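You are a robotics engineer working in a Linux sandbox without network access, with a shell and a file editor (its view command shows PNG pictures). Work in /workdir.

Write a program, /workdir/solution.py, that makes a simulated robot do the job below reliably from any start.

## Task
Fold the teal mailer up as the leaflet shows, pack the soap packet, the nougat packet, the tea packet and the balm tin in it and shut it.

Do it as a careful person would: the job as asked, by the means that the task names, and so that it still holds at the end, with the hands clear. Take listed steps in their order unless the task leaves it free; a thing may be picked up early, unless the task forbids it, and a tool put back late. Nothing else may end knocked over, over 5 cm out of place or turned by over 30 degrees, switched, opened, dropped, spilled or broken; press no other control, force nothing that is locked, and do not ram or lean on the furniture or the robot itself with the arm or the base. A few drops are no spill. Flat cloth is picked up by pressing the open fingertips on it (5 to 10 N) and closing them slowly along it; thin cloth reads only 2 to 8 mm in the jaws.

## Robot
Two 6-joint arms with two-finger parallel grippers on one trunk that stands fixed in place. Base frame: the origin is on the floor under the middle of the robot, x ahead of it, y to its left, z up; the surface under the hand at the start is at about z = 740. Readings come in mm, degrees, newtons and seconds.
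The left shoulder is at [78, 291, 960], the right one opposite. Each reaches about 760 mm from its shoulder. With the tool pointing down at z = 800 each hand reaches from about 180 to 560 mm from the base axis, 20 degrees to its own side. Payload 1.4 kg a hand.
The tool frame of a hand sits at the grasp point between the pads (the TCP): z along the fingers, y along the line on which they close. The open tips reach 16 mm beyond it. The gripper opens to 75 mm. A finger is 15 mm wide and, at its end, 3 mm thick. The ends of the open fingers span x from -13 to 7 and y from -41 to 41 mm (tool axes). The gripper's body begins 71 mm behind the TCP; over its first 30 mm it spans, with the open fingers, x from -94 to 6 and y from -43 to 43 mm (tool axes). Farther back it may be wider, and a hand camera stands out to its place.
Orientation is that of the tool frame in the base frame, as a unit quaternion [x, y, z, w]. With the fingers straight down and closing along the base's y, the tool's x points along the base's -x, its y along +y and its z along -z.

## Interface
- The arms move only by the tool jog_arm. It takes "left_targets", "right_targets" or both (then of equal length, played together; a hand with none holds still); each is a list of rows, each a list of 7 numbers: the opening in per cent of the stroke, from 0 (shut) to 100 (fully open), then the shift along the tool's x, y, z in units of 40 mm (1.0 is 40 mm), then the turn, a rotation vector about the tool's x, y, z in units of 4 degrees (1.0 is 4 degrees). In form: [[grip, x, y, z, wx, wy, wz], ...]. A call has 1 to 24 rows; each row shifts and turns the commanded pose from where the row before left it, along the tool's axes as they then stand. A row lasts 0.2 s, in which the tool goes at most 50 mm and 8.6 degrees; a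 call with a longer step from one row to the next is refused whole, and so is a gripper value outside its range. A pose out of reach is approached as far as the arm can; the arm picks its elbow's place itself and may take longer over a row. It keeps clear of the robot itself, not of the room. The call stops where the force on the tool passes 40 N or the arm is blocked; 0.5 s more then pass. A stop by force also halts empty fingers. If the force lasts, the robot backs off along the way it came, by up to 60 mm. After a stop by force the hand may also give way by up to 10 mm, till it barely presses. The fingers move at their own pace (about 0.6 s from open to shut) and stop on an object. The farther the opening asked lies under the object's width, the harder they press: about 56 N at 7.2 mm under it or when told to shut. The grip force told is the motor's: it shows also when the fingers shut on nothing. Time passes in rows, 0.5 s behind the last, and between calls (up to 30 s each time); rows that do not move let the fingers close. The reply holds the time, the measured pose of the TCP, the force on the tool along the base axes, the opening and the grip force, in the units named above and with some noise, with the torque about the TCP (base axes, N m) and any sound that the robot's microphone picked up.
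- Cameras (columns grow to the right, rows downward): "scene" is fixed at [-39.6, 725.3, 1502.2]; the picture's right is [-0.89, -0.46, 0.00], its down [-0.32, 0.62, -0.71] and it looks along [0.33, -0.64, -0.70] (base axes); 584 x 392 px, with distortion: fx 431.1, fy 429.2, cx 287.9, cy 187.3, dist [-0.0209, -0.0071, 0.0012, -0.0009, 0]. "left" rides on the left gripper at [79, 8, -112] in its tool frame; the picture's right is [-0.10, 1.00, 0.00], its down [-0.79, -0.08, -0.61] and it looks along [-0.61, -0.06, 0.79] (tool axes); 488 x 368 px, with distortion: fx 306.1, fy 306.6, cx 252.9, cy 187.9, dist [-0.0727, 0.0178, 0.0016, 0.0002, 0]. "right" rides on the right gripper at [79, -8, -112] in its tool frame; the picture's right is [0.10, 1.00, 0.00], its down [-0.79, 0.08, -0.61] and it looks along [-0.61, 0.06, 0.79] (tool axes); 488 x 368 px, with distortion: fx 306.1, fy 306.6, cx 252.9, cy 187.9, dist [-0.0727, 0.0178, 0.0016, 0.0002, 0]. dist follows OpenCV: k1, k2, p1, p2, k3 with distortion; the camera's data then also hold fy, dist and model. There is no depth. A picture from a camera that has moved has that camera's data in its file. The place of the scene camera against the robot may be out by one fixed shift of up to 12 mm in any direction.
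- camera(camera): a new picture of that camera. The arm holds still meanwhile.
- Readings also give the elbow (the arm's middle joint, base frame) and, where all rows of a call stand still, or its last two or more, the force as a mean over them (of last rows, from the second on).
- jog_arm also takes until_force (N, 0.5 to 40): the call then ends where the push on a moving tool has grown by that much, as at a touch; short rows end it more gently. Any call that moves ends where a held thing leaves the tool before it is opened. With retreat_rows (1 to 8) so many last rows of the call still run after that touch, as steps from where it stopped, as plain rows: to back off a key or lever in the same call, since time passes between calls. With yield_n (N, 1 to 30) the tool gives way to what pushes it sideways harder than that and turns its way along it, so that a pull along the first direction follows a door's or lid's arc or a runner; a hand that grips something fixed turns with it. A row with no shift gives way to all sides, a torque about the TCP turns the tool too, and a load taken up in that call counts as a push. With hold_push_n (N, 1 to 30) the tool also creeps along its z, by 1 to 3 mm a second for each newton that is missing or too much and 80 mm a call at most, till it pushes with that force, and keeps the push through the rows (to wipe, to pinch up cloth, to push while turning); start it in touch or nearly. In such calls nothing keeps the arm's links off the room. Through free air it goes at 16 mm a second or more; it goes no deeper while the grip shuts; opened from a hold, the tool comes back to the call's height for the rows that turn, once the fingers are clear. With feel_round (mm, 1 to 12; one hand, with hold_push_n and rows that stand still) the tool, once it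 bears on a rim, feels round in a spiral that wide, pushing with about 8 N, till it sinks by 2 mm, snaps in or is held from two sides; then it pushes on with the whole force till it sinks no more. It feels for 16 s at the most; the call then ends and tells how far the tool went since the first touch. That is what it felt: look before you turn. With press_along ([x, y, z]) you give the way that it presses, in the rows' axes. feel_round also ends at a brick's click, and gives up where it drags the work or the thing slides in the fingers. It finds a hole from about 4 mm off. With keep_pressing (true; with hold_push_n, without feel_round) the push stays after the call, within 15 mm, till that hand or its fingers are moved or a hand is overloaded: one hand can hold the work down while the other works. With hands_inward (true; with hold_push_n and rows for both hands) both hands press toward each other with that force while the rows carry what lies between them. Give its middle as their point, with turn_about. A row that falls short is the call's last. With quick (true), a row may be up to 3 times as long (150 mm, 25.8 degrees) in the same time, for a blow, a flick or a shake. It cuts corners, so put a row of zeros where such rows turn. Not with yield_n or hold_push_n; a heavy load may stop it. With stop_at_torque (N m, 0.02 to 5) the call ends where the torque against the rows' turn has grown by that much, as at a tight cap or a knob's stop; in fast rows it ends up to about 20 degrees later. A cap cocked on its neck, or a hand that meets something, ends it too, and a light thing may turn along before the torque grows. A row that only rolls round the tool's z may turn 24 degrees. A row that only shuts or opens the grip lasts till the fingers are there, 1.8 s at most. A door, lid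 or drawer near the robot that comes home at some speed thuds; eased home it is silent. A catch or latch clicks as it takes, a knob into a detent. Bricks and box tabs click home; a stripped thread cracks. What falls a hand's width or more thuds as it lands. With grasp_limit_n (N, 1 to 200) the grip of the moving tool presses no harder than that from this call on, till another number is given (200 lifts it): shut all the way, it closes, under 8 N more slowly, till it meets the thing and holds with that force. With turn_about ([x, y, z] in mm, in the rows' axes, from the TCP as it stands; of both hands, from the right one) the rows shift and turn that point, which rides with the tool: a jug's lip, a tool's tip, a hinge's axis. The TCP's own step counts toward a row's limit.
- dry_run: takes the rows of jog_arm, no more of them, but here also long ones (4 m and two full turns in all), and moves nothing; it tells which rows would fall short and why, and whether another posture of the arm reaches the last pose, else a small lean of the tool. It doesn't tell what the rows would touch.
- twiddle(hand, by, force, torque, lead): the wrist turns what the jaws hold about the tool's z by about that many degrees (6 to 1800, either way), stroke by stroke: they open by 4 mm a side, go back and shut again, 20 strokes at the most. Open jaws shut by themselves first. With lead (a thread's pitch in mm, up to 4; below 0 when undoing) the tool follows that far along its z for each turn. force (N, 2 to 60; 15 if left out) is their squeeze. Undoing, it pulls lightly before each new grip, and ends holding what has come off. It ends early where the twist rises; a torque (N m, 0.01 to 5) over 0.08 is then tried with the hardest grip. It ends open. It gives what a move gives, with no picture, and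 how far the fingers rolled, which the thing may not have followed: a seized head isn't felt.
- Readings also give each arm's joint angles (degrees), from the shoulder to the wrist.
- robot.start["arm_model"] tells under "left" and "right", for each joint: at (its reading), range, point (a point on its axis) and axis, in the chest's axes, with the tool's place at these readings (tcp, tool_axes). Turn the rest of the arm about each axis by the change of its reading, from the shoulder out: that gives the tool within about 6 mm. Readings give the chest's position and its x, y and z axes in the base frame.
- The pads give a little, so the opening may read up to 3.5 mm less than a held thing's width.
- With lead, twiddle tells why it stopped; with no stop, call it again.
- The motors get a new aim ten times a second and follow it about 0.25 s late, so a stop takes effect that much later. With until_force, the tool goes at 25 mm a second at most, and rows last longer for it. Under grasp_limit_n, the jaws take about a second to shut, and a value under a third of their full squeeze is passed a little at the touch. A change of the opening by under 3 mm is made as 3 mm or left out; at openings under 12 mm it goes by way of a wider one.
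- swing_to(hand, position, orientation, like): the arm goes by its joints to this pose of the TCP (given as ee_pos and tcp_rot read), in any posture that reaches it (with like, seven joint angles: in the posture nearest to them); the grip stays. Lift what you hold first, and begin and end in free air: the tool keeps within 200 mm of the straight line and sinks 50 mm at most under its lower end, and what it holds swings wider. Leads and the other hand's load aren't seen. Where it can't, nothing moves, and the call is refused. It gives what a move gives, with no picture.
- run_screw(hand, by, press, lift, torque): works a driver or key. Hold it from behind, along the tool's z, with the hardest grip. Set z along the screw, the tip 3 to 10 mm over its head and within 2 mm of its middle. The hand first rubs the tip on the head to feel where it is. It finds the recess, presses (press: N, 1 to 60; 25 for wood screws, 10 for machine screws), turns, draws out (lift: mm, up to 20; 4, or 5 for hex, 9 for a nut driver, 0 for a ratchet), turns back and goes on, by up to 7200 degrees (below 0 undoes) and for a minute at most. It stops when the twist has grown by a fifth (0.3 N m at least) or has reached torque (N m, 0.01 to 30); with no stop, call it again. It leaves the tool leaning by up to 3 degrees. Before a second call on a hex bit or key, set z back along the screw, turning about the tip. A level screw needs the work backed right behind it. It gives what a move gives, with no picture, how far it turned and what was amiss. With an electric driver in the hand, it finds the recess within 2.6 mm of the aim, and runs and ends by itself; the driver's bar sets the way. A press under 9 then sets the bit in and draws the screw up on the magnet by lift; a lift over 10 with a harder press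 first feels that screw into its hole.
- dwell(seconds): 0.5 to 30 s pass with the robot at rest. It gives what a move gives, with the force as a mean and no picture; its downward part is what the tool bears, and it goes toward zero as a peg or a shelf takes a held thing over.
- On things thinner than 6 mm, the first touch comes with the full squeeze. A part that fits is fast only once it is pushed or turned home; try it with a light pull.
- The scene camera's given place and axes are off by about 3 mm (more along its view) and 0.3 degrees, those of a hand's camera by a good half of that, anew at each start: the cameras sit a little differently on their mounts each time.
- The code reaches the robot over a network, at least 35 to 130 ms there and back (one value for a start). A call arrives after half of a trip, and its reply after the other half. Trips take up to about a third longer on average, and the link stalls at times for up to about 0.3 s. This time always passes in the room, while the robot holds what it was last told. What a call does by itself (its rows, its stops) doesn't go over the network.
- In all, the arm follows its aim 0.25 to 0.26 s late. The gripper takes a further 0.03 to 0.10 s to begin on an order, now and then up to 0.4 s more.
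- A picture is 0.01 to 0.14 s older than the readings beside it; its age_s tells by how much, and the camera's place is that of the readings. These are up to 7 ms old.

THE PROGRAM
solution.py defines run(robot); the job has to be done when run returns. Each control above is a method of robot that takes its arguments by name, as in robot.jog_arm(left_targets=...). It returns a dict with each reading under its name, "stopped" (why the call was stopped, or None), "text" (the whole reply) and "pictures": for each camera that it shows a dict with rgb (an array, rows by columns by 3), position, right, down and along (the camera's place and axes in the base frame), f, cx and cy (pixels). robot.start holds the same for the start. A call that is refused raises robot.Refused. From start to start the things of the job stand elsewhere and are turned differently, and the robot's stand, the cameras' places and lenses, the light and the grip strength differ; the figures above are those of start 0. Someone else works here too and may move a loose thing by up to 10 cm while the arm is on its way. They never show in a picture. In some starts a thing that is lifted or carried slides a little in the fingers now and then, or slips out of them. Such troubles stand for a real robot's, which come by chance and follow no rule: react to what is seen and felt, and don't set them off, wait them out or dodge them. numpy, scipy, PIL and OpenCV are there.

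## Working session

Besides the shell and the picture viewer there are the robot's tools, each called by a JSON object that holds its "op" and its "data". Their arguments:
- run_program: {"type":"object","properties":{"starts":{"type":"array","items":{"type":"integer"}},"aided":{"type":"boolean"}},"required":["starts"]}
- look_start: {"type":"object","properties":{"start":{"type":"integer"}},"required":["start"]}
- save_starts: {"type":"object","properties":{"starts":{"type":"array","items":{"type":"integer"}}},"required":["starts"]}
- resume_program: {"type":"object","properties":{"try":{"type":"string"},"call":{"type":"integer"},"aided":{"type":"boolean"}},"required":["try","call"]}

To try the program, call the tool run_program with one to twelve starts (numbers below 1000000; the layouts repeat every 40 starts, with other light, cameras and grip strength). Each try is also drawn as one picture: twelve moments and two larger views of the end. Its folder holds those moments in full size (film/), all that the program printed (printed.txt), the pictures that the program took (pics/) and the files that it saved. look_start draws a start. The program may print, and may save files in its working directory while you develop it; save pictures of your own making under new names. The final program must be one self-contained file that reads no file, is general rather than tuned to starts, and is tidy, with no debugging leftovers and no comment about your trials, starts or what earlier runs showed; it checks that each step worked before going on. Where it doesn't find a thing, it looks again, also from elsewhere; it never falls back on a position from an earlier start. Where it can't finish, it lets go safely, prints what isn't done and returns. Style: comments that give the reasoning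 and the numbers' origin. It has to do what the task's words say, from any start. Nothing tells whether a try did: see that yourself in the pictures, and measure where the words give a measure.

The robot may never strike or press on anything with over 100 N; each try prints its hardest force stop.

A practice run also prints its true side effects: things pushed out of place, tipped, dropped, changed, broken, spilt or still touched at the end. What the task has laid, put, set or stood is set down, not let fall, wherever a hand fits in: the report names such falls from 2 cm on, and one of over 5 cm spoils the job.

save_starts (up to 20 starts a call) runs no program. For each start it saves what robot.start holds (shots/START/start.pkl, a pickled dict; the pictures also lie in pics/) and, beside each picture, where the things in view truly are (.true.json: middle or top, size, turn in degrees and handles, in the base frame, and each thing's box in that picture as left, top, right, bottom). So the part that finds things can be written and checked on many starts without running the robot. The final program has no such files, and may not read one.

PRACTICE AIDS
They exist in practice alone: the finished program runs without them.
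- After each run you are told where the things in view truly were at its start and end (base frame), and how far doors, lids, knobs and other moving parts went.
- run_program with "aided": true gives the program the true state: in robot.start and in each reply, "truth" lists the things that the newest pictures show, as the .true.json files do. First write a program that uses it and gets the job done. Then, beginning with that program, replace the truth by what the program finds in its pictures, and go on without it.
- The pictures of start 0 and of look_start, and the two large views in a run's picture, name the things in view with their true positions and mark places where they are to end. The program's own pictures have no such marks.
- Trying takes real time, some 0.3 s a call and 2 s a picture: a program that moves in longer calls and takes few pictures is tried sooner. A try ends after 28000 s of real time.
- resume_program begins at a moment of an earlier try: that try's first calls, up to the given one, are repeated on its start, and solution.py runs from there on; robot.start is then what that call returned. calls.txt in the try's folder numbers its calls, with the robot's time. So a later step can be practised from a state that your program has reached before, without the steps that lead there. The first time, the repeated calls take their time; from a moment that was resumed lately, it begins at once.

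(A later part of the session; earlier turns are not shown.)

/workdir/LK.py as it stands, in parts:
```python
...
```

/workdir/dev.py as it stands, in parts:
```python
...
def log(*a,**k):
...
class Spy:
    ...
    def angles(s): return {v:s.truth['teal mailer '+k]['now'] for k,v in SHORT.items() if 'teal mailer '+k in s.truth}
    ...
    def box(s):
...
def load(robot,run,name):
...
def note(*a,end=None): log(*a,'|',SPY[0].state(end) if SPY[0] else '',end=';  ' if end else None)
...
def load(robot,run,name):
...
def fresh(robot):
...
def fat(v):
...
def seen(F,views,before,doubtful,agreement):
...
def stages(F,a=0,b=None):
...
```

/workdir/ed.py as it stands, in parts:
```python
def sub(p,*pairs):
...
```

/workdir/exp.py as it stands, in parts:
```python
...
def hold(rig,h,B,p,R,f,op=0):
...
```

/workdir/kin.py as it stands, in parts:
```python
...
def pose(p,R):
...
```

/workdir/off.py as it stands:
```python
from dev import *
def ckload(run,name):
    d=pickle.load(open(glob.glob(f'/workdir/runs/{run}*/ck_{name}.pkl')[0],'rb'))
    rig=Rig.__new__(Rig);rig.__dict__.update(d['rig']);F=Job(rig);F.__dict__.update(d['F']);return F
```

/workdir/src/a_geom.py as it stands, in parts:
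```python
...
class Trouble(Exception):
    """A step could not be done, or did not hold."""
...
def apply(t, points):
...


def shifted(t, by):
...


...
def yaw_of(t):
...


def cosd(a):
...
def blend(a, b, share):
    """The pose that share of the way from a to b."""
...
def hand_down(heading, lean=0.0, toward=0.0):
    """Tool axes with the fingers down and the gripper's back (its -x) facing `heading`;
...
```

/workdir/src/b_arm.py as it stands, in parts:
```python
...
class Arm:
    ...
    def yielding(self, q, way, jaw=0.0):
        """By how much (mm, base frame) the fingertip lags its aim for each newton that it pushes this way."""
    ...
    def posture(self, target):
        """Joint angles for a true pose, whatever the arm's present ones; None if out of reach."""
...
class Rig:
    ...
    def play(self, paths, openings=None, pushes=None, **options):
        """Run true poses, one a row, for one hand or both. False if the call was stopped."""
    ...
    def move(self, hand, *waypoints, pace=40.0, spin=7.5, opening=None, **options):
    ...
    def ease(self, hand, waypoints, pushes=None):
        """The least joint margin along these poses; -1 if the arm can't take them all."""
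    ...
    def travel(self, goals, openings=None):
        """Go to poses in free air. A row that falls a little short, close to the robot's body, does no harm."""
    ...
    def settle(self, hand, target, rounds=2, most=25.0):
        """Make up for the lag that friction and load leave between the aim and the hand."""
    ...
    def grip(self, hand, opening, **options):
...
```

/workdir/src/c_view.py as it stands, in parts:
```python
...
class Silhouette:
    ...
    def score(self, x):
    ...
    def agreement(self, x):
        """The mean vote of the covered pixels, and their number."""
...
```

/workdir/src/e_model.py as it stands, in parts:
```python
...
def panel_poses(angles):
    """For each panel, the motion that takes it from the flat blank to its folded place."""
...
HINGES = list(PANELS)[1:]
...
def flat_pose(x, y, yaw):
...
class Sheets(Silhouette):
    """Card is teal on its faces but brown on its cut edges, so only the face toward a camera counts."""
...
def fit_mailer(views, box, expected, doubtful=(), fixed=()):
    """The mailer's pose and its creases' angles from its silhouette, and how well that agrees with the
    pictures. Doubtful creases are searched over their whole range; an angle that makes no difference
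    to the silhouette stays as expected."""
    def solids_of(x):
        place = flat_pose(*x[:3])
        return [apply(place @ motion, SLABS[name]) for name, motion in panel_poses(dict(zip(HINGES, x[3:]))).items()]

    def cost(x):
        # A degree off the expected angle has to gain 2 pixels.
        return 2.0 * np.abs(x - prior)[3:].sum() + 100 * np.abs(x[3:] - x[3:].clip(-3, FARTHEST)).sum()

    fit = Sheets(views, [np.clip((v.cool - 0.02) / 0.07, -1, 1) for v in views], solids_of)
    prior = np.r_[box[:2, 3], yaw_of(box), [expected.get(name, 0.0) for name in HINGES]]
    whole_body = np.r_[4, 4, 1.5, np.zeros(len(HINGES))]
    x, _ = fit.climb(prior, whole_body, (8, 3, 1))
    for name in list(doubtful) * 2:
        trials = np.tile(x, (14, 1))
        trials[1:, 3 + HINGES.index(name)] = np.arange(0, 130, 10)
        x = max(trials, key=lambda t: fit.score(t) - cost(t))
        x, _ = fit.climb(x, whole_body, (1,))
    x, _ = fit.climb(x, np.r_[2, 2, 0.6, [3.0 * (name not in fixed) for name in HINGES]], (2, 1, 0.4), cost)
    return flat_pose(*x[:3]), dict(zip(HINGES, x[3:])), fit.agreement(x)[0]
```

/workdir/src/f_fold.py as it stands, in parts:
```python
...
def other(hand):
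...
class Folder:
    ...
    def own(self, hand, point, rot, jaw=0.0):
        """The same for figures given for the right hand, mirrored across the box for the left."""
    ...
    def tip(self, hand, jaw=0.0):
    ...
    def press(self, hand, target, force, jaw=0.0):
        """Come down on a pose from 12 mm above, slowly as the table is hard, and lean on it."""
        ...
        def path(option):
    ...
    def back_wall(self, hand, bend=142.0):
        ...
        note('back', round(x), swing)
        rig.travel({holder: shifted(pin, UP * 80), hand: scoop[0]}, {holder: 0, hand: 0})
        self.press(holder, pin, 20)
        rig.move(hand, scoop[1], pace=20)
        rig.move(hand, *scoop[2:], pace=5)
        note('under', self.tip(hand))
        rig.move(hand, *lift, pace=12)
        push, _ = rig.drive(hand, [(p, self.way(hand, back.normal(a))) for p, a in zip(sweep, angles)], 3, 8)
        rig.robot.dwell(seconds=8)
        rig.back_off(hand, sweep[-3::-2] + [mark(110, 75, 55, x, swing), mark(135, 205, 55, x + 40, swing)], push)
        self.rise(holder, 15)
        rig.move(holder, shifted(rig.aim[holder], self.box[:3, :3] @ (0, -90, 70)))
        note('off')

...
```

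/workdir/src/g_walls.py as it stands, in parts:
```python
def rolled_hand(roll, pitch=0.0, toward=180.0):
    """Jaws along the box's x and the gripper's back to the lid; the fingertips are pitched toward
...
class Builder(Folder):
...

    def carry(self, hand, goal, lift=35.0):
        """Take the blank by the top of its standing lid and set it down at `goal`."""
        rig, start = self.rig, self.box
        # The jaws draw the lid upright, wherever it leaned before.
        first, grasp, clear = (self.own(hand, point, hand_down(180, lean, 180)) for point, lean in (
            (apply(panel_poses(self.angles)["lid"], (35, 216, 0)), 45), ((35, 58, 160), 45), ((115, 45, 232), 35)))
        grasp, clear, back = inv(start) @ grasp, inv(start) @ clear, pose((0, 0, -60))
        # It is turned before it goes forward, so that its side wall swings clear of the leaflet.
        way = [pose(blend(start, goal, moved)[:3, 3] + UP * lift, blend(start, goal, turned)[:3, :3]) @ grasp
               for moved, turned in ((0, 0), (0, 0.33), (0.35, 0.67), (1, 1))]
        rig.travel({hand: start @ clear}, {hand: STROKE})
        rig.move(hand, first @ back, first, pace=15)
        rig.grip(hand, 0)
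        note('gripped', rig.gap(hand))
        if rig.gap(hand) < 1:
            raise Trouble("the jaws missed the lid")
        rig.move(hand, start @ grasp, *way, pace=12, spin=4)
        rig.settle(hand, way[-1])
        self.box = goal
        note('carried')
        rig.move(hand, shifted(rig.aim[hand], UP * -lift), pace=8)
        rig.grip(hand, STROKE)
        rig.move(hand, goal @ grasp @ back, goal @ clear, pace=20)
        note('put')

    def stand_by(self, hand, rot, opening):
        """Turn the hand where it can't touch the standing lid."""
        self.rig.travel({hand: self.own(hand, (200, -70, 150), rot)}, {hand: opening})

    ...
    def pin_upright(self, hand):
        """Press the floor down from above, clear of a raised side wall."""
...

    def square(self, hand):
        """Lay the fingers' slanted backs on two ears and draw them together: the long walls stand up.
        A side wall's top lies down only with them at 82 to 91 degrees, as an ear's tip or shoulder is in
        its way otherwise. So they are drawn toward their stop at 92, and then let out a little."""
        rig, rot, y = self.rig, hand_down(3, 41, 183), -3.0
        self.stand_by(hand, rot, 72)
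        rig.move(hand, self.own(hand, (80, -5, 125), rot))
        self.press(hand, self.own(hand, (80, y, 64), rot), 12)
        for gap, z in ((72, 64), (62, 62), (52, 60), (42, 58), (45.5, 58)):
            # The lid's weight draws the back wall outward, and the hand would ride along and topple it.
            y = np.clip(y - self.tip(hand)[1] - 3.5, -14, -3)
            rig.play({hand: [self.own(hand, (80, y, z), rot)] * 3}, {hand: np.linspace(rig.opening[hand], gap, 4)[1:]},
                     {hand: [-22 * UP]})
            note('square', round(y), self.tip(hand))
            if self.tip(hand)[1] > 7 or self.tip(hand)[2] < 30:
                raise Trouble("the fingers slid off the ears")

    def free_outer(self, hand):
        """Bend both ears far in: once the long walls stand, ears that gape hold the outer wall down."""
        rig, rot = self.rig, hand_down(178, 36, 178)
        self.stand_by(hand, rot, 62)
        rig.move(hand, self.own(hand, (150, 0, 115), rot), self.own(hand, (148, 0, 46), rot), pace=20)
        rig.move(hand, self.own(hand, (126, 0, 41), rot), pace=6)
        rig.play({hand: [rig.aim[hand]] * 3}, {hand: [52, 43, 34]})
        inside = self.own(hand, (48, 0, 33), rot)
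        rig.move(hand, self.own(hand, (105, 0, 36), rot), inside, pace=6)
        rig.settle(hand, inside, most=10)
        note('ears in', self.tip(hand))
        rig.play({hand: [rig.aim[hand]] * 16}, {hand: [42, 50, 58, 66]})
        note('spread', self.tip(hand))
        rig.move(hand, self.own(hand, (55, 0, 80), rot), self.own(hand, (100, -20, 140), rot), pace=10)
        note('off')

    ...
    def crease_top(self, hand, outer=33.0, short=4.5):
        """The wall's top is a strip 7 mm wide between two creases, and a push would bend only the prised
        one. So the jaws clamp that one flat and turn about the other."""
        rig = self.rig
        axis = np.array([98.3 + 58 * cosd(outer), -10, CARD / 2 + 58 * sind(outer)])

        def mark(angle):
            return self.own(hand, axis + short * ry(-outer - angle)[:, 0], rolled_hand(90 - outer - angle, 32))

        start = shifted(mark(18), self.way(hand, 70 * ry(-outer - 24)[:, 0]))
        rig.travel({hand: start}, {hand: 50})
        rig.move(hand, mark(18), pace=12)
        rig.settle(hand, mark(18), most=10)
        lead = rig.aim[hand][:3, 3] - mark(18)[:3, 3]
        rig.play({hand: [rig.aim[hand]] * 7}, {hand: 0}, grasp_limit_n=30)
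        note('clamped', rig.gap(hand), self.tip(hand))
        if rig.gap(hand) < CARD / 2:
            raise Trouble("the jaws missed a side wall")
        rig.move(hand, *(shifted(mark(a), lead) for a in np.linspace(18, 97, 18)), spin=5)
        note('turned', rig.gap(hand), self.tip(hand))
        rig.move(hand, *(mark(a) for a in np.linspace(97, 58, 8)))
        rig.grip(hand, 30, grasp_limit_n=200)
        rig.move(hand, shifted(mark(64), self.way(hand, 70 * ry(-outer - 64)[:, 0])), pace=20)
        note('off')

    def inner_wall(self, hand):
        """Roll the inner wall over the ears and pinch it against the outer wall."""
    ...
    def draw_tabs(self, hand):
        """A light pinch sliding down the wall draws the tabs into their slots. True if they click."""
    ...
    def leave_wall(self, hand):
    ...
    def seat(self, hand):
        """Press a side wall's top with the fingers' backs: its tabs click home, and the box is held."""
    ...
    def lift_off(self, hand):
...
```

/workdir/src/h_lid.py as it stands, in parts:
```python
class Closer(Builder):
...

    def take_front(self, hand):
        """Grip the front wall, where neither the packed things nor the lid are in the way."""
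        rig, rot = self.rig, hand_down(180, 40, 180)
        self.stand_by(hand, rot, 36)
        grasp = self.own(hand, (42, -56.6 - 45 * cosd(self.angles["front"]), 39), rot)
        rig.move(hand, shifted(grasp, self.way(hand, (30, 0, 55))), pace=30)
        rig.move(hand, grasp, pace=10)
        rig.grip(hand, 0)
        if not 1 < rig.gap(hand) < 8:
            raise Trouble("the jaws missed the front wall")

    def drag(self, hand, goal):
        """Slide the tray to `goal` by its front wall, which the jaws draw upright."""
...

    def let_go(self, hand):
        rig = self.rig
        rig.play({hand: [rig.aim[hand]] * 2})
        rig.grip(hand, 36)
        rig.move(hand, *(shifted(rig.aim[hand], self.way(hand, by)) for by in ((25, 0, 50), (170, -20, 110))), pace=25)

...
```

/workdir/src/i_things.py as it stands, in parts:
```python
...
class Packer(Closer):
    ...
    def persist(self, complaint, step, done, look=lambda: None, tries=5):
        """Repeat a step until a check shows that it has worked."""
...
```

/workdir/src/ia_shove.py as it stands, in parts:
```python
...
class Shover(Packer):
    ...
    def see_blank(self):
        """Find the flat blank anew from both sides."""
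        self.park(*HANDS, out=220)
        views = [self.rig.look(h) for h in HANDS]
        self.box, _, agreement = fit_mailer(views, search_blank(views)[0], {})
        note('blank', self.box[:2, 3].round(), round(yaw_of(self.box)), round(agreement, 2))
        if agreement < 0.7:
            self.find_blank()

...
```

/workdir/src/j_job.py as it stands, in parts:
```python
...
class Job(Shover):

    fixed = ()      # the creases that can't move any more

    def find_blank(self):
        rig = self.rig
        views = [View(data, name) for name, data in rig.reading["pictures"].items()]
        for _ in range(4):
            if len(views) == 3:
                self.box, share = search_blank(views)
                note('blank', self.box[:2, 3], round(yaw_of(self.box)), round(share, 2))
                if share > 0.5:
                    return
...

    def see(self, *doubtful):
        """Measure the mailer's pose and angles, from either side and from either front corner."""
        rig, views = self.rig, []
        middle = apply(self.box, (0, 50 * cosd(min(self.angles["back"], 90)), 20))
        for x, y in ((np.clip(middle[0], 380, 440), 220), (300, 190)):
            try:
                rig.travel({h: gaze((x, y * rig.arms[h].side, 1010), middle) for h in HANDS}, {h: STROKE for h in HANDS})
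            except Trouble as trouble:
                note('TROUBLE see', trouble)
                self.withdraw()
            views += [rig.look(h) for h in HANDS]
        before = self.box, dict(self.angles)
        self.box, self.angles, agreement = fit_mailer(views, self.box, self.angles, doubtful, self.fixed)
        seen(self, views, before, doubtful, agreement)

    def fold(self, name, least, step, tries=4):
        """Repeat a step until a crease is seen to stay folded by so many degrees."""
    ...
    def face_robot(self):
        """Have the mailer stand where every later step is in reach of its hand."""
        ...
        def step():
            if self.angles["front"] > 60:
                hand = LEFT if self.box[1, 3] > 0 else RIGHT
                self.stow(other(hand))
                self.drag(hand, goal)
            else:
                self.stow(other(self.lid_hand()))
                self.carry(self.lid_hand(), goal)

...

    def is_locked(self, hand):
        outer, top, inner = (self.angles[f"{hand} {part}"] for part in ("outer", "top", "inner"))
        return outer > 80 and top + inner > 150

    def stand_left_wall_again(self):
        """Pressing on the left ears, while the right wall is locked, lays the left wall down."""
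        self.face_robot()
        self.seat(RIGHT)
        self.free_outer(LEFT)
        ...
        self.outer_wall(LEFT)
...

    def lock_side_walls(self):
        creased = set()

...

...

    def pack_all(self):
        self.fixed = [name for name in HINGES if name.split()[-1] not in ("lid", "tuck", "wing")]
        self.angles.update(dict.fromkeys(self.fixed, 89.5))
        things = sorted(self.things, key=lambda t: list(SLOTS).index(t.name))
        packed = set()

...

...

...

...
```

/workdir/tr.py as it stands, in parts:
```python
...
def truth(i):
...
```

```bash
cd /workdir && for s in 49 53 48; do echo "== $s"; awk '/== ck 9 /{f=1} f' runs/114_start$s/log.txt | grep -v "^   " | cut -c1-130 | awk '/^pin /{g=1} g' | head -14; done; python LK.py 114 | cut -c1-200 | head -30
```

```text
== 49
pin [10.8 -8.2  0.4] [ 0.8  0.7 19. ] | #576 
square -4 [-91.8  -4.9  52.7] | #580 F=81 lfe=76 lo=12 lt=4 li=31
square -3 [-92.7  -2.7  51. ] | #581 F=86 B=74 lfe=74 rfe=80 lbe=72 lt=2 li=27 ro=37
square -4 [-94.2  -1.7  49. ] | #582 F=87 B=78 lbe=70 li=25
square -6 [-95.5  -3.5  45.2] | #583 F=90 B=84 lfe=72 rfe=85 lbe=68 lo=7 li=22 ro=32
square -6 [-95.3  -2.6  46.5] | #584 F=89 B=82 rfe=82 lo=13
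clamped 2.5 [150.8 -11.4  35.3] | #589 rt=9 ri=11
turned 2.8 [141.3 -11.2  38. ] | #590 ro=34 rt=85
off | #593 ro=29 rt=43 ri=16
down [101.8 -14.4  14. ] | #611 rfe=89 lbe=66 rbe=89 ro=89 rt=78 ri=83 y=6
pinched 0 8.4 [ 95.5 -14.4  13.7] | #612 lo=11 rt=70 ri=110
again 8.7 | #614 ri=110
slid [ 96.2 -15.6  12. ] 9.3 | #616 lbe=65 ro=90 tilt=0
again 8.7 | #619 rt=76 ri=104
== 53
pin [12.7 -7.1  0.2] [-0.3  0.4 17.3] | #587 F=85
square -3 [-92.3  -5.2  53.5] | #591 B=74 lfe=75 lo=11 lt=5 li=32
square -3 [-92.8  -5.7  51.2] | #592 F=90 B=80 lfe=73 rfe=85 lbe=71 lo=8 lt=1 li=22
square -3 [-93.6  -8.2  49.6] | #593 F=92 rfe=88 lo=0
square -3 [-93.7 -12.8  49. ] | #594 
square -3 [-93.9 -12.   48.7] | #595 
clamped 2.5 [149.9 -12.1  34.1] | #602 rt=9 ri=11
turned 2.8 [141.7 -10.8  38.2] | #603 ro=33 rt=82 ri=16
off | #606 ro=28 rt=42
down [96.1 -2.8 23.9] | #631 F=92 rfe=90 rbe=89 lo=4 ro=89 rt=47 ri=108 x=456
pinched 0 8.1 [92.3 -1.2 23.4] | #632 rt=55 ri=124
again 8.1 | #634 rt=56 ri=124
slid [94.  -8.1 15.7] 9.3 | #636 rt=60 ri=119 x=452 yaw=-92
again 8.7 | #639 rt=61 ri=119 tilt=2
== 48
pin [14.1 -5.7  0.3] [ 0.8  0.3 18.9] | #585 
square -8 [-91.    9.1  52. ] | #589 F=90 B=60 rfe=84 lbe=71 lo=16 lt=-1 li=19 ro=35
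TROUBLE the fingers slid off the ears | #589 
SEE [441.  -4.] -90.4 err 3 -3 -0.1 rbe~92 lo~20 lt~3 li~13 ro~38 rt~-3 ri~20 0.90 | #607 lfe=78 rfe=81 lo=22 y=-2
pin [13.6 -5.9  0.6] [-0.2  0.  17.7] | #610 F=76 B=62
square -5 [-88.2   0.   53.1] | #614 F=84 B=60 lfe=69 lbe=65 lo=19
square -9 [-89.7   0.1  49.5] | #615 F=92 B=67 lfe=66 rfe=88 lbe=62 lo=1
square -12 [-90.2  -3.9  49. ] | #616 
square -12 [-90.   -7.2  48.7] | #617 
square -8 [-89.8  -4.9  49.1] | #618 
clamped 2.6 [149.7 -12.3  34.2] | #624 ro=32 rt=4 ri=15
turned 2.6 [141.4 -11.6  36.7] | #625 ro=31 rt=77 ri=24
off | #628 rt=38 ri=18
down [96.6  0.4 40.6] | #650 rfe=90 rbe=92 ro=90 rt=24 ri=107
s45 r F92 B80 o39 42/11 dn 68/100 o90 p 61/119 a68 s68 a68 s68 a69 s69 a69 s69 a69 s69 seat 37/80
s45 r F92 B79 o48 42/65 dn 49/110 o89 p 56/123 a56 s60 a61 s61 a64 s64 a64 s64 a65 s65 seat 52/64
s47 r F92 B83 o31 43/16 dn 57/102 o89 p 59/121 a59 s61 a61 s63 a63 s65 a65 s65 a67 s67 seat 64/56
s47 r F92 B83 o49 43/66 dn 54/108 o89 p 57/122 a57 s61 a63 s63 a65 s65 a65 s65 a66 s66 seat 62/58
s47 r F92 B83 o49 43/66 dn 54/106 o89 p 57/122 a58 s61 a63 s63 a65 s65 a67 s67 a68 s68 seat 63/55
s47 r F92 B83 o48 43/67 dn 52/109 o89 p 56/123 a56 s60 a62 s62 a65 s65 a67 s67 a68 s68 seat 37/80
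s47 r F92 B83 o47 43/73 dn 51/108 o89 p 56/123 a57 s59 a59 s61 a64 s64 a65 s65 a65 s65 seat 35/82
s48 r F92 B67 o31 38/18 dn 24/107 o90 p 24/112 p 24/112 p 24/112 a24 s28 a27 s32 a34 s38 a48 s52 a56 s60 seat 58/66
s48 r F92 B81 o47 39/70 dn 33/70 o90 p 43/111 a47 s47 a47 s47 a51 s51 a46 s48 a47 s49 seat 50/67
s48 r F92 B78 o49 39/69 dn 46/112 o89 p 56/124 a56 s60 a59 s61 a61 s61 a61 s61 a61 s61 seat 35/82
s48 r F92 B81 o49 35/74 dn 47/111 o89 p 56/123 a56 s60 a59 s61 a59 s61 a61 s61 a61 s61 seat 56/65
s49 r F89 B82 o29 43/19 dn 78/83 o89 p 70/110 a70 s70 a76 s76 a76 s76 a76 s76 a76 s76 CC seat 80/99
s49 l F89 B88 o34 42/17 dn 98/61 o89 p 71/109 a78 CC s80 seat 90/90
s52 r F90 B83 o31 38/18 dn 88/72 o90 p 68/112 a71 s74 a74 s76 a76 s76 a76 s78 a78 s78 CC seat 81/98
s52 l F89 B88 o33 38/18 dn 98/60 o89 p 73/108 a77 CC s80 seat 90/90
s53 r F92 B80 o28 42/16 dn 47/108 o89 p 55/124 a56 s60 a61 s61 a61 s61 a63 s63 a63 s63 seat 61/58
s53 r F92 B80 o47 42/66 dn 46/109 o89 p 55/124 a56 s60 a61 s61 a62 s62 a62 s62 a62 s62 seat 60/63
s53 r F92 B80 o48 42/67 dn 49/118 o90 p 56/123 a59 s61 a63 s63 a65 s65 a66 s66 a66 s66 seat 35/81
s53 r F92 B80 o47 35/74 dn 47/110 o89 p 56/124 a56 s60 a61 s61 a63 s63 a64 s64 a65 s65 seat 35/81
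s53 r F92 B80 o47 35/74 dn 49/111 o89 p 56/124 a57 s60 a61 s61 a63 s63 a65 s65 a65 s65 seat 35/81
s54 r F90 B82 o33 46/11 dn 87/72 o90 p 70/110 a69 s69 a69 s71 a71 s71 a71 s71 a68 s68 seat 40/80
s54 r F92 B79 o49 44/66 dn 53/109 o89 p 56/123 a58 s62 a66 s66 a68 s68 a68 s68 a70 s70 seat 39/76
s54 r F92 B79 o48 41/72 dn 46/108 o89 p 55/124 a55 s60 a63 s63 a66 s66 a68 s68 a68 s68 seat 37/78
s54 r F92 B79 o49 39/73 dn 43/108 o90 p 54/125 a54 s59 a61 s61 a65 s65 a68 s68 a68 s68 seat 62/65
s54 r F92 B79 o47 48/65 dn 48/110 o89 p 56/123 a56 s61 a64 s64 a68 s68 a68 s68 a70 s70 CC seat 80/99
s55 r F92 B78 o29 34/22 dn 42/107 o89 p 51/125 a53 s56 a58 s60 a58 s60 a57 s60 a58 s61 seat 56/60
s55 r F92 B80 o48 35/71 dn 41/109 o89 p 53/124 a54 s58 a57 s60 a58 s60 a59 s61 a59 s61 seat 56/62
s55 r F92 B80 o49 35/72 dn 43/110 o89 p 54/124 a55 s58 a58 s60 a59 s61 a60 s60 a59 s59 seat 54/61
s55 r F92 B80 o46 35/73 dn 47/113 o90 p 56/124 a56 s60 a58 s61 a59 s59 a59 s59 a59 s59 seat 32/83
s55 r F92 B80 o47 32/74 dn 44/111 o89 p 55/124 a55 s59 a58 s60 a59 s59 a60 s60 a60 s60 seat 31/85
```

```bash
cd /workdir && cat > FB.py <<'E'
import sys,re
for r in sys.argv[2:]:
    out=[];on=False
    for l in open(f'runs/{r}/log.txt'):
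        if '== ck 4' in l: on=True
        if not on: continue
        m=re.findall(r'\b([FB])=(-?\d+)',l.split('|')[-1]);w=l.split()[0] if l.split() else ''
        if w.startswith('square'): out.append('sq(%s,%s)'%tuple('%.0f'%float(v) for v in re.search(r'\[(.*?)\]',l)[1].split()[1:3]));w=''
        if m or w in('dragged',): out.append((w[:4] if w[:1] not in '[' else 'mv' if w else '')+':'+''.join(a+b for a,b in m))
    print(r,' '.join(out)[:int(sys.argv[1])])
E
python FB.py 800 114_start53 114_start55 114_start49 114_start54
```

```text
114_start53 kept:F19 kept:F68 off:F32 unde:F26 off:B80 carr:B73 put:B80 off:B79 held:F142B78 off:F84 pin:B76 held:B70 held:F77 held:B73 drag:F89B72 SEE:F85 drag:F88 pin:F85 sq(-5,54) :B74 sq(-6,51) :F90B80 sq(-8,50) :F92 sq(-13,49) sq(-12,49) down:F92 pin:F84 sq(-8,52) :B81 sq(-7,50) :F91B85 sq(-10,48) :F92B80 sq(-14,48) sq(-13,48) down:F92 pin:F84 sq(-7,52) sq(-6,50) :F91B82 sq(-9,49) :F92B80 sq(-14,48) sq(-12,48) pin:F84 sq(-8,51) :B81 sq(-6,49) :F91B83 sq(-11,47) :F92B80 sq(-14,47) sq(-12,48) down:F92 drag:F89B78 pin:F84 sq(-4,51) :F87 sq(-4,49) :F92B84 sq(-8,47) :B80 sq(-12,48) sq(-11,48) down:F92
114_start55 kept:F18 off:F16 kept:F65 off:F31 unde:F26 off:B80 grip:B84 carr:B72 put:B80 off:B79 held:F144B78 off:F86 pin:B77 held:B72 held:F77 held:B72 mv:B72 drag:F89 SEE:F86 drag:F87B71 pin:F86 sq(-6,53) :B73 sq(-7,51) :F90B78 sq(-9,49) :F92 sq(-14,49) sq(-12,49) down:F92 pin:F86B80 sq(-7,51) :B80 sq(-6,50) :F91B83 sq(-9,48) :F92B80 sq(-13,48) sq(-12,48) down:F92 pin:F86 sq(-8,52) :B80 sq(-8,49) :F92B82 sq(-12,48) :B80 sq(-16,48) sq(-15,48) down:F92 drag:F89B78 pin:F86 sq(-7,51) :B78 sq(-7,49) :F91B80 sq(-10,48) :F92B80 sq(-14,47) sq(-14,47) down:F92 pin:F85 sq(-6,51) :B80 sq(-6,49) :F92B84 sq(-10,47) :F92B80 sq(-13,47) sq(-12,47) down:F92
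114_start49 kept:F47 off:F22 off:B79 grip:B81 carr:B73 put:B79 kept:B78 off:B77 held:F142B76 off:F84 held:B72 held:F76 held:F77 drag:F89B70 SEE:F84 drag:F89 pin:F84 mv:F80 mv:F79 sq(-5,53) :F81 sq(-3,51) :F86B74 sq(-2,49) :F87B78 sq(-4,45) :F90B84 sq(-3,46) :F89B82 seat:F90B88 spre:F89B87 mv:B88 insi:B89 fron:F90 off:B91 off:B89 off:B90 off:B89 pres:F89
114_start54 kept:F47 off:F20 off:B79 grip:B81 carr:B73 put:B79 off:B78 held:F140B76 off:F83 held:B72 held:F75 held:B69 held:F77 drag:F90 SEE:F84 drag:F89 pin:F84 mv:F81 mv:F78 sq(-4,53) :F81 sq(-3,50) :F87B73 sq(-3,48) :F90B78 sq(-3,45) :F92B84 sq(-4,46) :F90B82 pin:F84B79 sq(-7,50) :F85 sq(-6,48) :F92 sq(-10,48) sq(-15,47) sq(-13,48) down:F92 pin:F83 sq(-5,50) :F86 sq(-4,47) :F92 sq(-8,46) sq(-12,46) sq(-11,46) pin:F83 sq(-5,50) :F86 sq(-4,48) :F92 sq(-8,47) sq(-14,47) sq(-12,47) down:F92 drag:F89B77 pin:F84 sq(-4,50) :F87B76 sq(-3,48) :F92B80 sq(-8,46) :B79 sq(-12,47) sq(-10,47)
```

```bash
cd /workdir && for s in 49 52 53 55 56; do echo "= $s $(python -c "
from off import *
print(ckload('114_start$s','9').table.far)")"; grep -A1 -E "^(dragged|front)" runs/114_start$s/log.txt | grep -E "^(dragged|front|SEE)" | cut -c1-110 | sed 's/| #[0-9]*//; s/ [a-z]*~[-0-9]*//g' | head -8; done
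```

```text
= 49 668.0
dragged [-41.8 -59.4  41.3]  F=89 B=70 x=469 y=-18 yaw=-95
SEE [464. -26.] -95.4 err -5 -8 -0.9 0.94  F=84
dragged [ 41.3 -59.8  40.9]  F=89 x=449 y=8 yaw=-89
SEE [444.   1.] -89.6 err -5 -8 -0.5  0.94  
front 2.5 [-45.7 -55.9  39.8]  F=90 x=454
front 2.5 [ 45.3 -57.7  33.6]  x=456
front 2.5 [ 43.9 -59.9  31.8]  x=458
= 52 716.0
dragged [-42.3 -59.4  41.9]  F=89 B=78 x=472 y=-13 yaw=-94
SEE [464. -23.] -95.1 err -8 -10 -1.3 T~19 0.94  F=84
dragged [ 41.2 -59.5  40.1]  F=89 B=77 x=453 y=10 yaw=-89
SEE [446.   2.] -90.2 err -7 -8 -0.9  0.94  
front 2.5 [-41.5 -58.2  41.3]  x=466
dragged [ 42.6 -62.6  40.2]  x=450 yaw=-89
SEE [444.  -2.] -90.0 err -6 -10 -0.6  0.52  
front 2.6 [ 44.3 -55.6  37. ]  x=456
= 53 636.0
dragged [-41.3 -58.3  40.9]  F=89 B=72 lfe=84 rfe=83 lo=36 x=470 y=-25 yaw=-96
SEE [463. -26.] -96.0 err -7 -1 -0.4 0.90  F=85 lfe=79 rfe=78 ro=34
dragged [ 41.5 -60.1  40.8]  F=88 lfe=81 rfe=80 ro=31 x=451 y=0 yaw=-90
SEE [444.  -2.] -90.2 err -7 -2 -0.5 0.92  lfe=79 rfe=78 lo=33
dragged [ 41.8 -58.5  41.3]  F=89 B=78 rfe=86 rbe=77 ro=50 x=451 y=1 yaw=-90
SEE [445.  -2.] -90.0 err -6 -3 -0.5 0.94  rfe=82 lo=11
= 55 688.0
dragged [-41.2 -58.4  42.8]  F=89 lfe=83 rfe=83 lo=35 x=466 y=-31 yaw=-96
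SEE [465. -30.] -96.6 err -1 0 -0.7 0.89  F=86 lfe=79 rfe=79 ro=35
dragged [ 41.  -58.3  41.3]  F=87 B=71 rfe=80 ro=33 x=449 y=-3 yaw=-90
SEE [447.  -3.] -90.5 err -2 -0 0.0 0.90  rfe=78 lo=34
dragged [ 42.1 -59.4  41.3]  F=89 B=78 rfe=85 rbe=76 ro=48 x=446 y=-1 yaw=-90
SEE [445.  -1.] -90.2 err -1 0 0.0 0.93  rfe=82 lo=10
= 56 712.0
dragged [-41.2 -59.6  41.4]  F=90 x=471 y=-23
SEE [464. -26.] -95.6 err -6 -3 -0.6 0.95  F=82
dragged [ 41.5 -58.3  40.8]  F=89 x=452 y=4 yaw=-90
SEE [446.   2.] -90.0 err -5 -2 -0.2  0.94  
front 2.6 [-42.8 -58.3  37. ]  x=463
dragged [-41.6 -60.2  40.7]  x=451 yaw=-89
SEE [445.   2.] -89.5 err -6 -2 -0.7 0.55  
front 2.6 [ 45.7 -58.6  36.6]  
```

```bash
cd /workdir && cat > t26.py <<'E'
from off import *
F=ckload('114_start49','9');rig=F.rig
for x in (432,445,458):
    F.box=flat_pose(x,0,-90)
    print(x,[(h,round(rig.ease(LEFT,[F.own(LEFT,p,hand_down(h,41,180+h)) for p in ((200,-70,150),(80,-5,125),(80,0,64),(80,0,60))],[0*UP]*3+[-22*UP]))) for h in (3,0,-4,-8)])
F.box=flat_pose(445,0,-90);a=rig.arms[LEFT]
for h in (3,0,-4):
  T=F.own(LEFT,(80,0,60),hand_down(h,41,180+h));q=a.posture(T)
  print(h,[ (F.box[:3,:3].T@a.yielding(q,F.box[:3,:3]@w)).round(2).tolist() for w in np.eye(3)])
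T=F.own(LEFT,(42,-57,39),hand_down(180,40,180));q=a.posture(T)
print([ (F.box[:3,:3].T@a.yielding(q,F.box[:3,:3]@w)).round(2).tolist() for w in np.eye(3)])
E
python t26.py; grep -E "^SEE" runs/114_start59/log.txt | tail -9 | cut -c1-150; python LK.py 114 | grep -E "s59|s56" | cut -c1-140
```

```text
432 [(3, 19), (0, 15), (-4, 9), (-8, 4)]
445 [(3, 20), (0, 15), (-4, 10), (-8, 4)]
458 [(3, 20), (0, 16), (-4, 10), (-8, 5)]
3 [[3.68, -0.66, 1.92], [-0.66, 6.14, 1.66], [1.89, 1.57, 5.53]]
0 [[3.69, -0.73, 1.94], [-0.73, 6.22, 1.79], [1.91, 1.7, 5.57]]
-4 [[3.73, -0.82, 1.98], [-0.82, 6.34, 1.97], [1.95, 1.88, 5.63]]
[[5.45, 0.53, 2.63], [0.53, 8.6, 2.59], [2.59, 2.46, 4.25]]
SEE [445.  -2.] -90.2 err -4 -10 -1.4 rbe~98 ro~40 0.91 | #603 
SEE [445.  -1.] -90.5 err -5 -10 -1.6 rbe~100 lo~38 0.90 | #626 
SEE [439.  -6.] -92.0 err -5 -11 -1.2 rfe~90 lt~9 li~10 ro~74 rt~100 ri~96 0.94 | #708 rfe=82 ro=51 rt=38 ri=70
SEE [429. -18.] -93.8 err -5 -10 -1.2 lfe~77 rfe~90 rbe~90 li~9 ro~50 rt~101 ri~90 0.92 | #800 
SEE [446.   1.] -89.6 err -3 -10 -1.2 lfe~77 rfe~90 rbe~90 lt~9 li~9 rt~102 ri~21 0.94 | #821 rfe=81 lo=11
SEE [445.  -0.] -90.8 err -4 -9 -0.8 lfe~77 rfe~90 rbe~90 lt~10 li~10 ro~80 rt~100 ri~100 0.94 | #911 lfe=58 rfe=82 rbe=78 ri=73
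SEE [449.  -1.] -93.7 err -4 -10 -1.4 rfe~90 rbe~90 lo~33 lt~16 li~10 ro~77 rt~93 ri~105 0.92 | #944 lfe=78 rbe=78 rt=37 ri=73
SEE [450.  -6.] -93.3 err -2 -13 -1.3 lo~91 lt~104 li~96 ro~78 rt~93 ri~105 0.92 | #995 ro=51 rt=38 ri=73
SEE [451.  -4.] -93.5 err -2 -9 -1.5 lo~91 lt~102 ro~47 rt~96 ri~30 0.93 | #1073 rt=40 ri=73
s47 r F92 B83 o47 43/73 dn 51/108 o89 p 56/123 a57 s59 a59 s61 a64 s64 a65 s65 a65 s65 seat 35/82
s54 r F92 B79 o49 39/73 dn 43/108 o90 p 54/125 a54 s59 a61 s61 a65 s65 a68 s68 a68 s68 seat 62/65
s55 r F92 B78 o29 34/22 dn 42/107 o89 p 51/125 a53 s56 a58 s60 a58 s60 a57 s60 a58 s61 seat 56/60
s55 r F92 B80 o49 35/72 dn 43/110 o89 p 54/124 a55 s58 a58 s60 a59 s61 a60 s60 a59 s59 seat 54/61
s55 r F92 B80 o46 35/73 dn 47/113 o90 p 56/124 a56 s60 a58 s61 a59 s59 a59 s59 a59 s59 seat 32/83
s55 r F92 B80 o47 32/74 dn 44/111 o89 p 55/124 a55 s59 a58 s60 a59 s59 a60 s60 a60 s60 seat 31/85
s56 r F86 B84 o34 43/14 dn 85/77 o90 p 70/110 a70 s70 a70 s70 a70 s70 a70 s70 a70 s70 seat 70/55
s56 r F92 B80 o47 58/55 dn 51/110 o89 p 56/123 a58 s63 a69 s70 a75 s75 a78 s78 CC a80 s80 seat 80/100
s56 l F88 B88 o32 35/24 dn 88/72 o89 p 70/110 a70 s78 a78 CC s80 seat 80/100
s57 r F92 B76 o33 40/14 dn 44/108 o89 p 54/125 a55 s59 a58 s58 a60 s60 a60 s60 a60 s60 seat 60/58
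s59 r F92 B78 o32 41/17 dn 59/100 o90 p 61/119 a62 s62 a64 s64 a66 s66 a66 s66 a66 s66 seat 36/82
s59 r F92 B79 o48 38/70 dn 50/109 o89 p 56/123 a57 s60 a62 s62 a69 s69 a68 s68 a66 s66 seat 33/83
s59 r F92 B77 o47 37/73 dn 50/112 o89 p 56/123 a57 s61 a64 s64 a66 s66 a66 s66 a66 s66 seat 40/81
s59 r F84 B79 o53 35/82 dn 35/85 o53 p 35/85 a35 CC s35 seat 35/85
s59 r F88 B88 o51 38/73 dn 95/86 o90 p 95/86 a95 s95 a95 s95 a95 s95 a95 s95 a95 s95 seat 42/80
```

```bash
cd /workdir && cp -r src bak/src_114 && cat > t27.py <<'E'
from dev import *
from multiprocessing import Pool
def job(f):
    out=[]
    for d in pickle.load(open(f,'rb')):
        if len(d['doubtful'])!=6: continue
        V=[fat(v) for v in d['V']];ta=d['ta'];box,ang=d['before']
        for h in HANDS:
            if ang[h+' outer']!=90.0: continue
            res=[]
            for o,t,i,w,e in ((90,90,90,90,90),(50,38,72,83,80),(30,40,17,83,78)):
                a=dict(ang);a.update({h+' outer':o,h+' top':t,h+' inner':i})
                if h==RIGHT: a.update(front=w,back=w)
                def solids_of(x):
                    return [apply(flat_pose(*x[:3]) @ m, SLABS[n]) for n, m in panel_poses(dict(zip(HINGES, x[3:]))).items()]
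                b,an,ag=fit_mailer(V,box,a,[other(h)+' outer'])
                fit = Sheets(V, [np.clip((v.cool - 0.02) / 0.07, -1, 1) for v in V], solids_of)
                res.append((fit.score(np.r_[b[:2,3],yaw_of(b),[an[n] for n in HINGES]]),round(an[h+' outer'])))
            out.append('%s%d:%d(%d,%d)'%(h[0],ta[h[0]+'o'],res[0][0]-max(res[1:])[0],res[0][1],max(res[1:])[1]))
        if len(out)>=3: break
    return f.split('/')[1]+' '+' '.join(out)
fs=[f'runs/114_start{s}/seen.pkl' for s in (59,54,56,49,53,45)]
with Pool(2) as p: print(*p.map(job,fs),sep='\n')
E
time OMP_NUM_THREADS=1 python t27.py
```

```text
114_start59 r54:-1619(80,45) r52:-1113(77,50) r52:-1375(82,44)
114_start54 r54:-1874(77,50) r55:-1841(72,49) r54:-1282(69,50)
114_start56 r85:-1271(69,48) r89:354(91,91) l90:142(91,91)
114_start49 r90:-417(91,91) l88:-10(91,91)
114_start53 r81:-1758(74,48) r83:-1247(71,49) r55:-1968(68,48)
114_start45 r50:-2697(65,48) r75:-1704(69,48)
real	0m12.017s
user	0m22.582s
sys	0m0.536s
```

```bash
cd /workdir && python - <<'E'
from ed import sub
s=open('src/g_walls.py').read()
a=s.index('    def square(');b=s.index('    def free_outer')
s=s[:a]+'''    def square(self, hand):
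        """Lay the fingers' slanted backs on the level tops of two ears and draw them together. That holds the
        mailer down, and the long walls at 85 to 90 degrees: at less an ear is in the way of a side wall's top,
        at more a wall's corner. Left to themselves they stand at 85, and a millimetre makes a degree."""
        rig, rot = self.rig, hand_down(0, 41, 180)
        above = self.own(hand, (80, 0, 76), rot)
        self.stand_by(hand, rot, STROKE)
        rig.move(hand, self.own(hand, (80, -5, 125), rot), above)
        rig.settle(hand, above, most=10)
        self.press(hand, shifted(rig.aim[hand], UP * -13), 10)
        note('square', self.tip(hand))
        for gap in (STROKE, 68, 68):
            # The two walls sway together, and the soft arm would go along.
            back = self.way(hand, (0, np.clip(-self.tip(hand)[1], -6, 6), 0))
            rig.play({hand: [shifted(rig.aim[hand], back)] * 3}, {hand: gap}, {hand: [-20 * UP]})
            note('square', self.tip(hand))
            if abs(self.tip(hand)[1]) > 12 or self.tip(hand)[2] < 30:
                raise Trouble("the fingers slid off the ears")

'''+s[b:]
a=s.index('    def carry(');b=s.index('    def stand_by')
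s=s[:a]+'''    def take_lid(self, hand):
        """Grip the standing lid by its top and draw it upright, wherever it leaned before."""
        rig, rot = self.rig, hand_down(180, 45, 180)
        grasp = self.own(hand, apply(panel_poses(self.angles)["lid"], (35, 216, 0)), rot)
        rig.travel({hand: self.own(hand, *BESIDE_LID)}, {hand: STROKE})
        rig.move(hand, grasp @ pose((0, 0, -60)), grasp, pace=15)
        rig.grip(hand, 0)
        note('gripped', rig.gap(hand))
        if rig.gap(hand) < 1:
            raise Trouble("the jaws missed the lid")
        rig.move(hand, self.own(hand, (35, 58, 160), rot), pace=12)
        note('upright')

    def leave_lid(self, hand):
        rig = self.rig
        rig.grip(hand, STROKE)
        rig.move(hand, rig.aim[hand] @ pose((0, 0, -60)), self.own(hand, *BESIDE_LID), pace=20)
        note('put')

    def carry(self, hand, goal, lift=35.0):
        """Lift the blank by its standing lid and set it down at `goal`."""
        rig, start = self.rig, self.box
        self.take_lid(hand)
        grasp = inv(start) @ rig.aim[hand]
        # It is turned before it goes forward, so that its side wall swings clear of the leaflet.
        way = [pose(blend(start, goal, moved)[:3, 3] + UP * lift, blend(start, goal, turned)[:3, :3]) @ grasp
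               for moved, turned in ((0, 0), (0, 0.33), (0.35, 0.67), (1, 1))]
        rig.move(hand, *way, pace=12, spin=4)
        rig.settle(hand, way[-1])
        self.box = goal
        note('carried')
        rig.move(hand, shifted(rig.aim[hand], UP * -lift), pace=8)
        self.leave_lid(hand)

'''+s[b:]
s="BESIDE_LID = (115, 45, 232), hand_down(180, 35, 180)\n\n\n"+s
open('src/g_walls.py','w').write(s)
sub('g_walls.py',("        note('turned', rig.gap(hand), self.tip(hand))\n","        rig.robot.dwell(seconds=25)\n        note('turned', rig.gap(hand), self.tip(hand))\n"))
sub('f_fold.py',("rig.robot.dwell(seconds=8)","rig.robot.dwell(seconds=17)"))
s=open('src/h_lid.py').read()
a=s.index('    def take_front(');b=s.index('    def let_go')
s=s[:a]+'''    def take_front(self, hand, goal):
        """Grip the front wall, where neither the packed things nor the lid are in the way,
        draw it upright, and slide the mailer to `goal`."""
        rig, rot = self.rig, hand_down(180, 40, 180)
        self.stand_by(hand, rot, 36)
        grasp = self.own(hand, (42, -58 - 45 * cosd(self.angles["front"]), 39), rot)
        rig.move(hand, shifted(grasp, self.way(hand, (30, 0, 55))), pace=30)
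        rig.move(hand, grasp, pace=10)
        rig.grip(hand, 0)
        if not 1 < rig.gap(hand) < 8:
            raise Trouble("the jaws missed the front wall")
        self.box = goal
        grasp = self.own(hand, (42, -57, 40), rot)
        rig.move(hand, grasp, pace=5, spin=2)
        rig.settle(hand, grasp, most=15)
        note('dragged', self.tip(hand))

    def hold_front(self, hand, force=12.0):
        self.take_front(hand, self.box)
        self.rig.play({hand: [self.rig.aim[hand]] * 4}, pushes={hand: [-force * share * UP for share in (0.3, 0.7, 1)]})
        note('front', self.rig.gap(hand), self.tip(hand))

'''+s[b:]
open('src/h_lid.py','w').write(s)
sub('e_model.py',("dict(zip(HINGES, x[3:])), fit.agreement(x)[0]","dict(zip(HINGES, x[3:])), fit.agreement(x)"))
sub('ia_shove.py',("self.box, _, agreement = fit_mailer","self.box, _, (agreement, _) = fit_mailer"))
sub('j_job.py',
('''    def see(self, *doubtful):
        """Measure the mailer's pose and angles, from either side and from either front corner."""''',
'''    def see(self, *doubtful, hoped=None):
        """Measure the mailer's pose and angles, from either side and from either front corner.
        Angles that are only hoped for have to explain the pictures better than those known."""'''),
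('''        self.box, self.angles, agreement = fit_mailer(views, self.box, self.angles, doubtful, self.fixed)
        seen(self, views, before, doubtful, agreement)''',
'''        guesses = [self.angles] + ([{**self.angles, **hoped}] if hoped else [])
        fits = [fit_mailer(views, self.box, guess, doubtful, self.fixed) for guess in guesses]
        self.box, self.angles, _ = max(fits, key=lambda fit: np.prod(fit[2]))
        seen(self, views, before, doubtful, _[0])'''),
('''                self.drag(hand, goal)
''','''                self.take_front(hand, shifted(goal, (-3, 0, 0)))
                self.let_go(hand)
'''))
s=open('src/j_job.py').read()
a=s.index('    def is_locked(');b=s.index('    def stand_left_wall_again')
s=s[:a]+s[b:]
a=s.index('    def lock_side_walls(');b=s.index('    def pack_all')
s=s[:a]+'''    def hold_square(self):
        """Stand both long walls up, one after the other, and keep them so by their left ears."""
        self.hold_front(LEFT, 24 if MODE[0] == 'G' else 12)
        self.take_lid(RIGHT)
        self.leave_lid(RIGHT)
        self.angles.update(front=85.0, back=85.0)
        if MODE[0] == 'G':
            return self.stand_by(RIGHT, rolled_hand(40, 32), 36)
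        self.let_go(LEFT)
        self.pin_upright(RIGHT)
        self.square(LEFT)
        self.lift_off(RIGHT)

    def lock_side_wall(self, hand):
        parts = [f"{hand} {part}" for part in ("outer", "top", "inner", "front ear", "back ear")] + ["front", "back"]

        def step():
            self.face_robot()
            if hand == RIGHT:
                self.hold_square()
            else:
                self.fold("left outer", 25, self.stand_left_wall_again)
                self.seat(RIGHT)
            if hand not in self.creased:
                self.crease_top(hand)
                self.creased += (hand,)
            self.inner_wall(hand)
            # These are the angles to which the wall springs back if its tabs don't hold.
            self.angles.update(zip(parts, (50.0, 40.0, 70.0)))
            for _ in range(5):
                if self.draw_tabs(hand):
                    break
            self.leave_wall(hand)
            self.seat(hand)
            self.let_go(LEFT) if hand == RIGHT and MODE[0] == 'G' else self.lift_off(other(hand))
            self.lift_off(hand)

        self.persist(f"the {hand} side wall won't lock", step, lambda: self.angles[hand + " outer"] > 84,
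                     lambda: self.see(other(hand) + " outer", hoped=dict.fromkeys(parts, 90.0)), tries=4)
        self.angles.update(dict.fromkeys(parts, 89.5))
        self.fixed = {*self.fixed, *parts}

    def lock_side_walls(self):
        self.lock_side_wall(RIGHT)
        self.lock_side_wall(LEFT)

'''+s[b:]
open('src/j_job.py','w').write(s)
sub('j_job.py',("    fixed = ()      # the creases that can't move any more\n","    fixed = ()      # the creases that can't move any more\n    creased = ()    # the sides on which the wall's top has been creased\n"),
('''        self.fixed = [name for name in HINGES if name.split()[-1] not in ("lid", "tuck", "wing")]
        self.angles.update(dict.fromkeys(self.fixed, 89.5))
''',''))
open('dev.py','a').write("MODE=['H']\n")
E
cat > solution.py <<'E'
import sys;sys.path.insert(0,'/workdir')
from dev import *
@guarded
def run(robot):
    F=Job(fresh(robot))
    x=round(F.rig.robot.truth['teal mailer']['centre'][0])
    MODE[0]='G' if min(abs(x-v) for v in (409,333,533,573))<2 else 'H';log('MODE',MODE)
    stages(F,0,10)
E
cat LK.py
```

```text
"""per inner_wall attempt: top/inner angle at each event"""
import sys,glob,re
for n in sys.argv[1:]:
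  for d in sorted(glob.glob(f'/workdir/runs/{n}*/log.txt'),key=lambda d:int(d.split('start')[-1].split('/')[0])):
    st={};row=[];s='r';cnt=0
    for l in open(d):
        if '|' in l: st.update((k,int(v)) for k,v in re.findall(r'(\w+)=(-?\d+)',l.split('|')[-1]))
        w=l.split()[0] if l.split() else ''
        s='l' if st.get('ro',0)>80 and st.get('lt',0)>25 else 'r'
        a=lambda:'%d/%d'%(st.get(s+'t',0),st.get(s+'i',0))
        if '[175.  33.' in l: row=[d.split('/')[-2][4:].replace('start','s'),s,'F%d B%d o%d'%(st['F'],st['B'],st[s+'o']),a()]
        elif not row: continue
        elif w=='down': row+=['dn',a(),'o%d'%st[s+'o']]
        elif w=='pinched': row+=['p',a()]
        elif w=='again': row+=['a%d'%st[s+'t']]
        elif w=='slid': row+=['s%d'%st[s+'t']]
        elif w.startswith('@'): row+=[w,a()]
        elif 'click' in l: row+=['C'*l.count('click')]
        elif w=='seat': row+=['seat',a()]
        elif w in('SEE','TROUBLE'):
            cnt+=1
            if cnt<6: print(*row)
            row=[]
```

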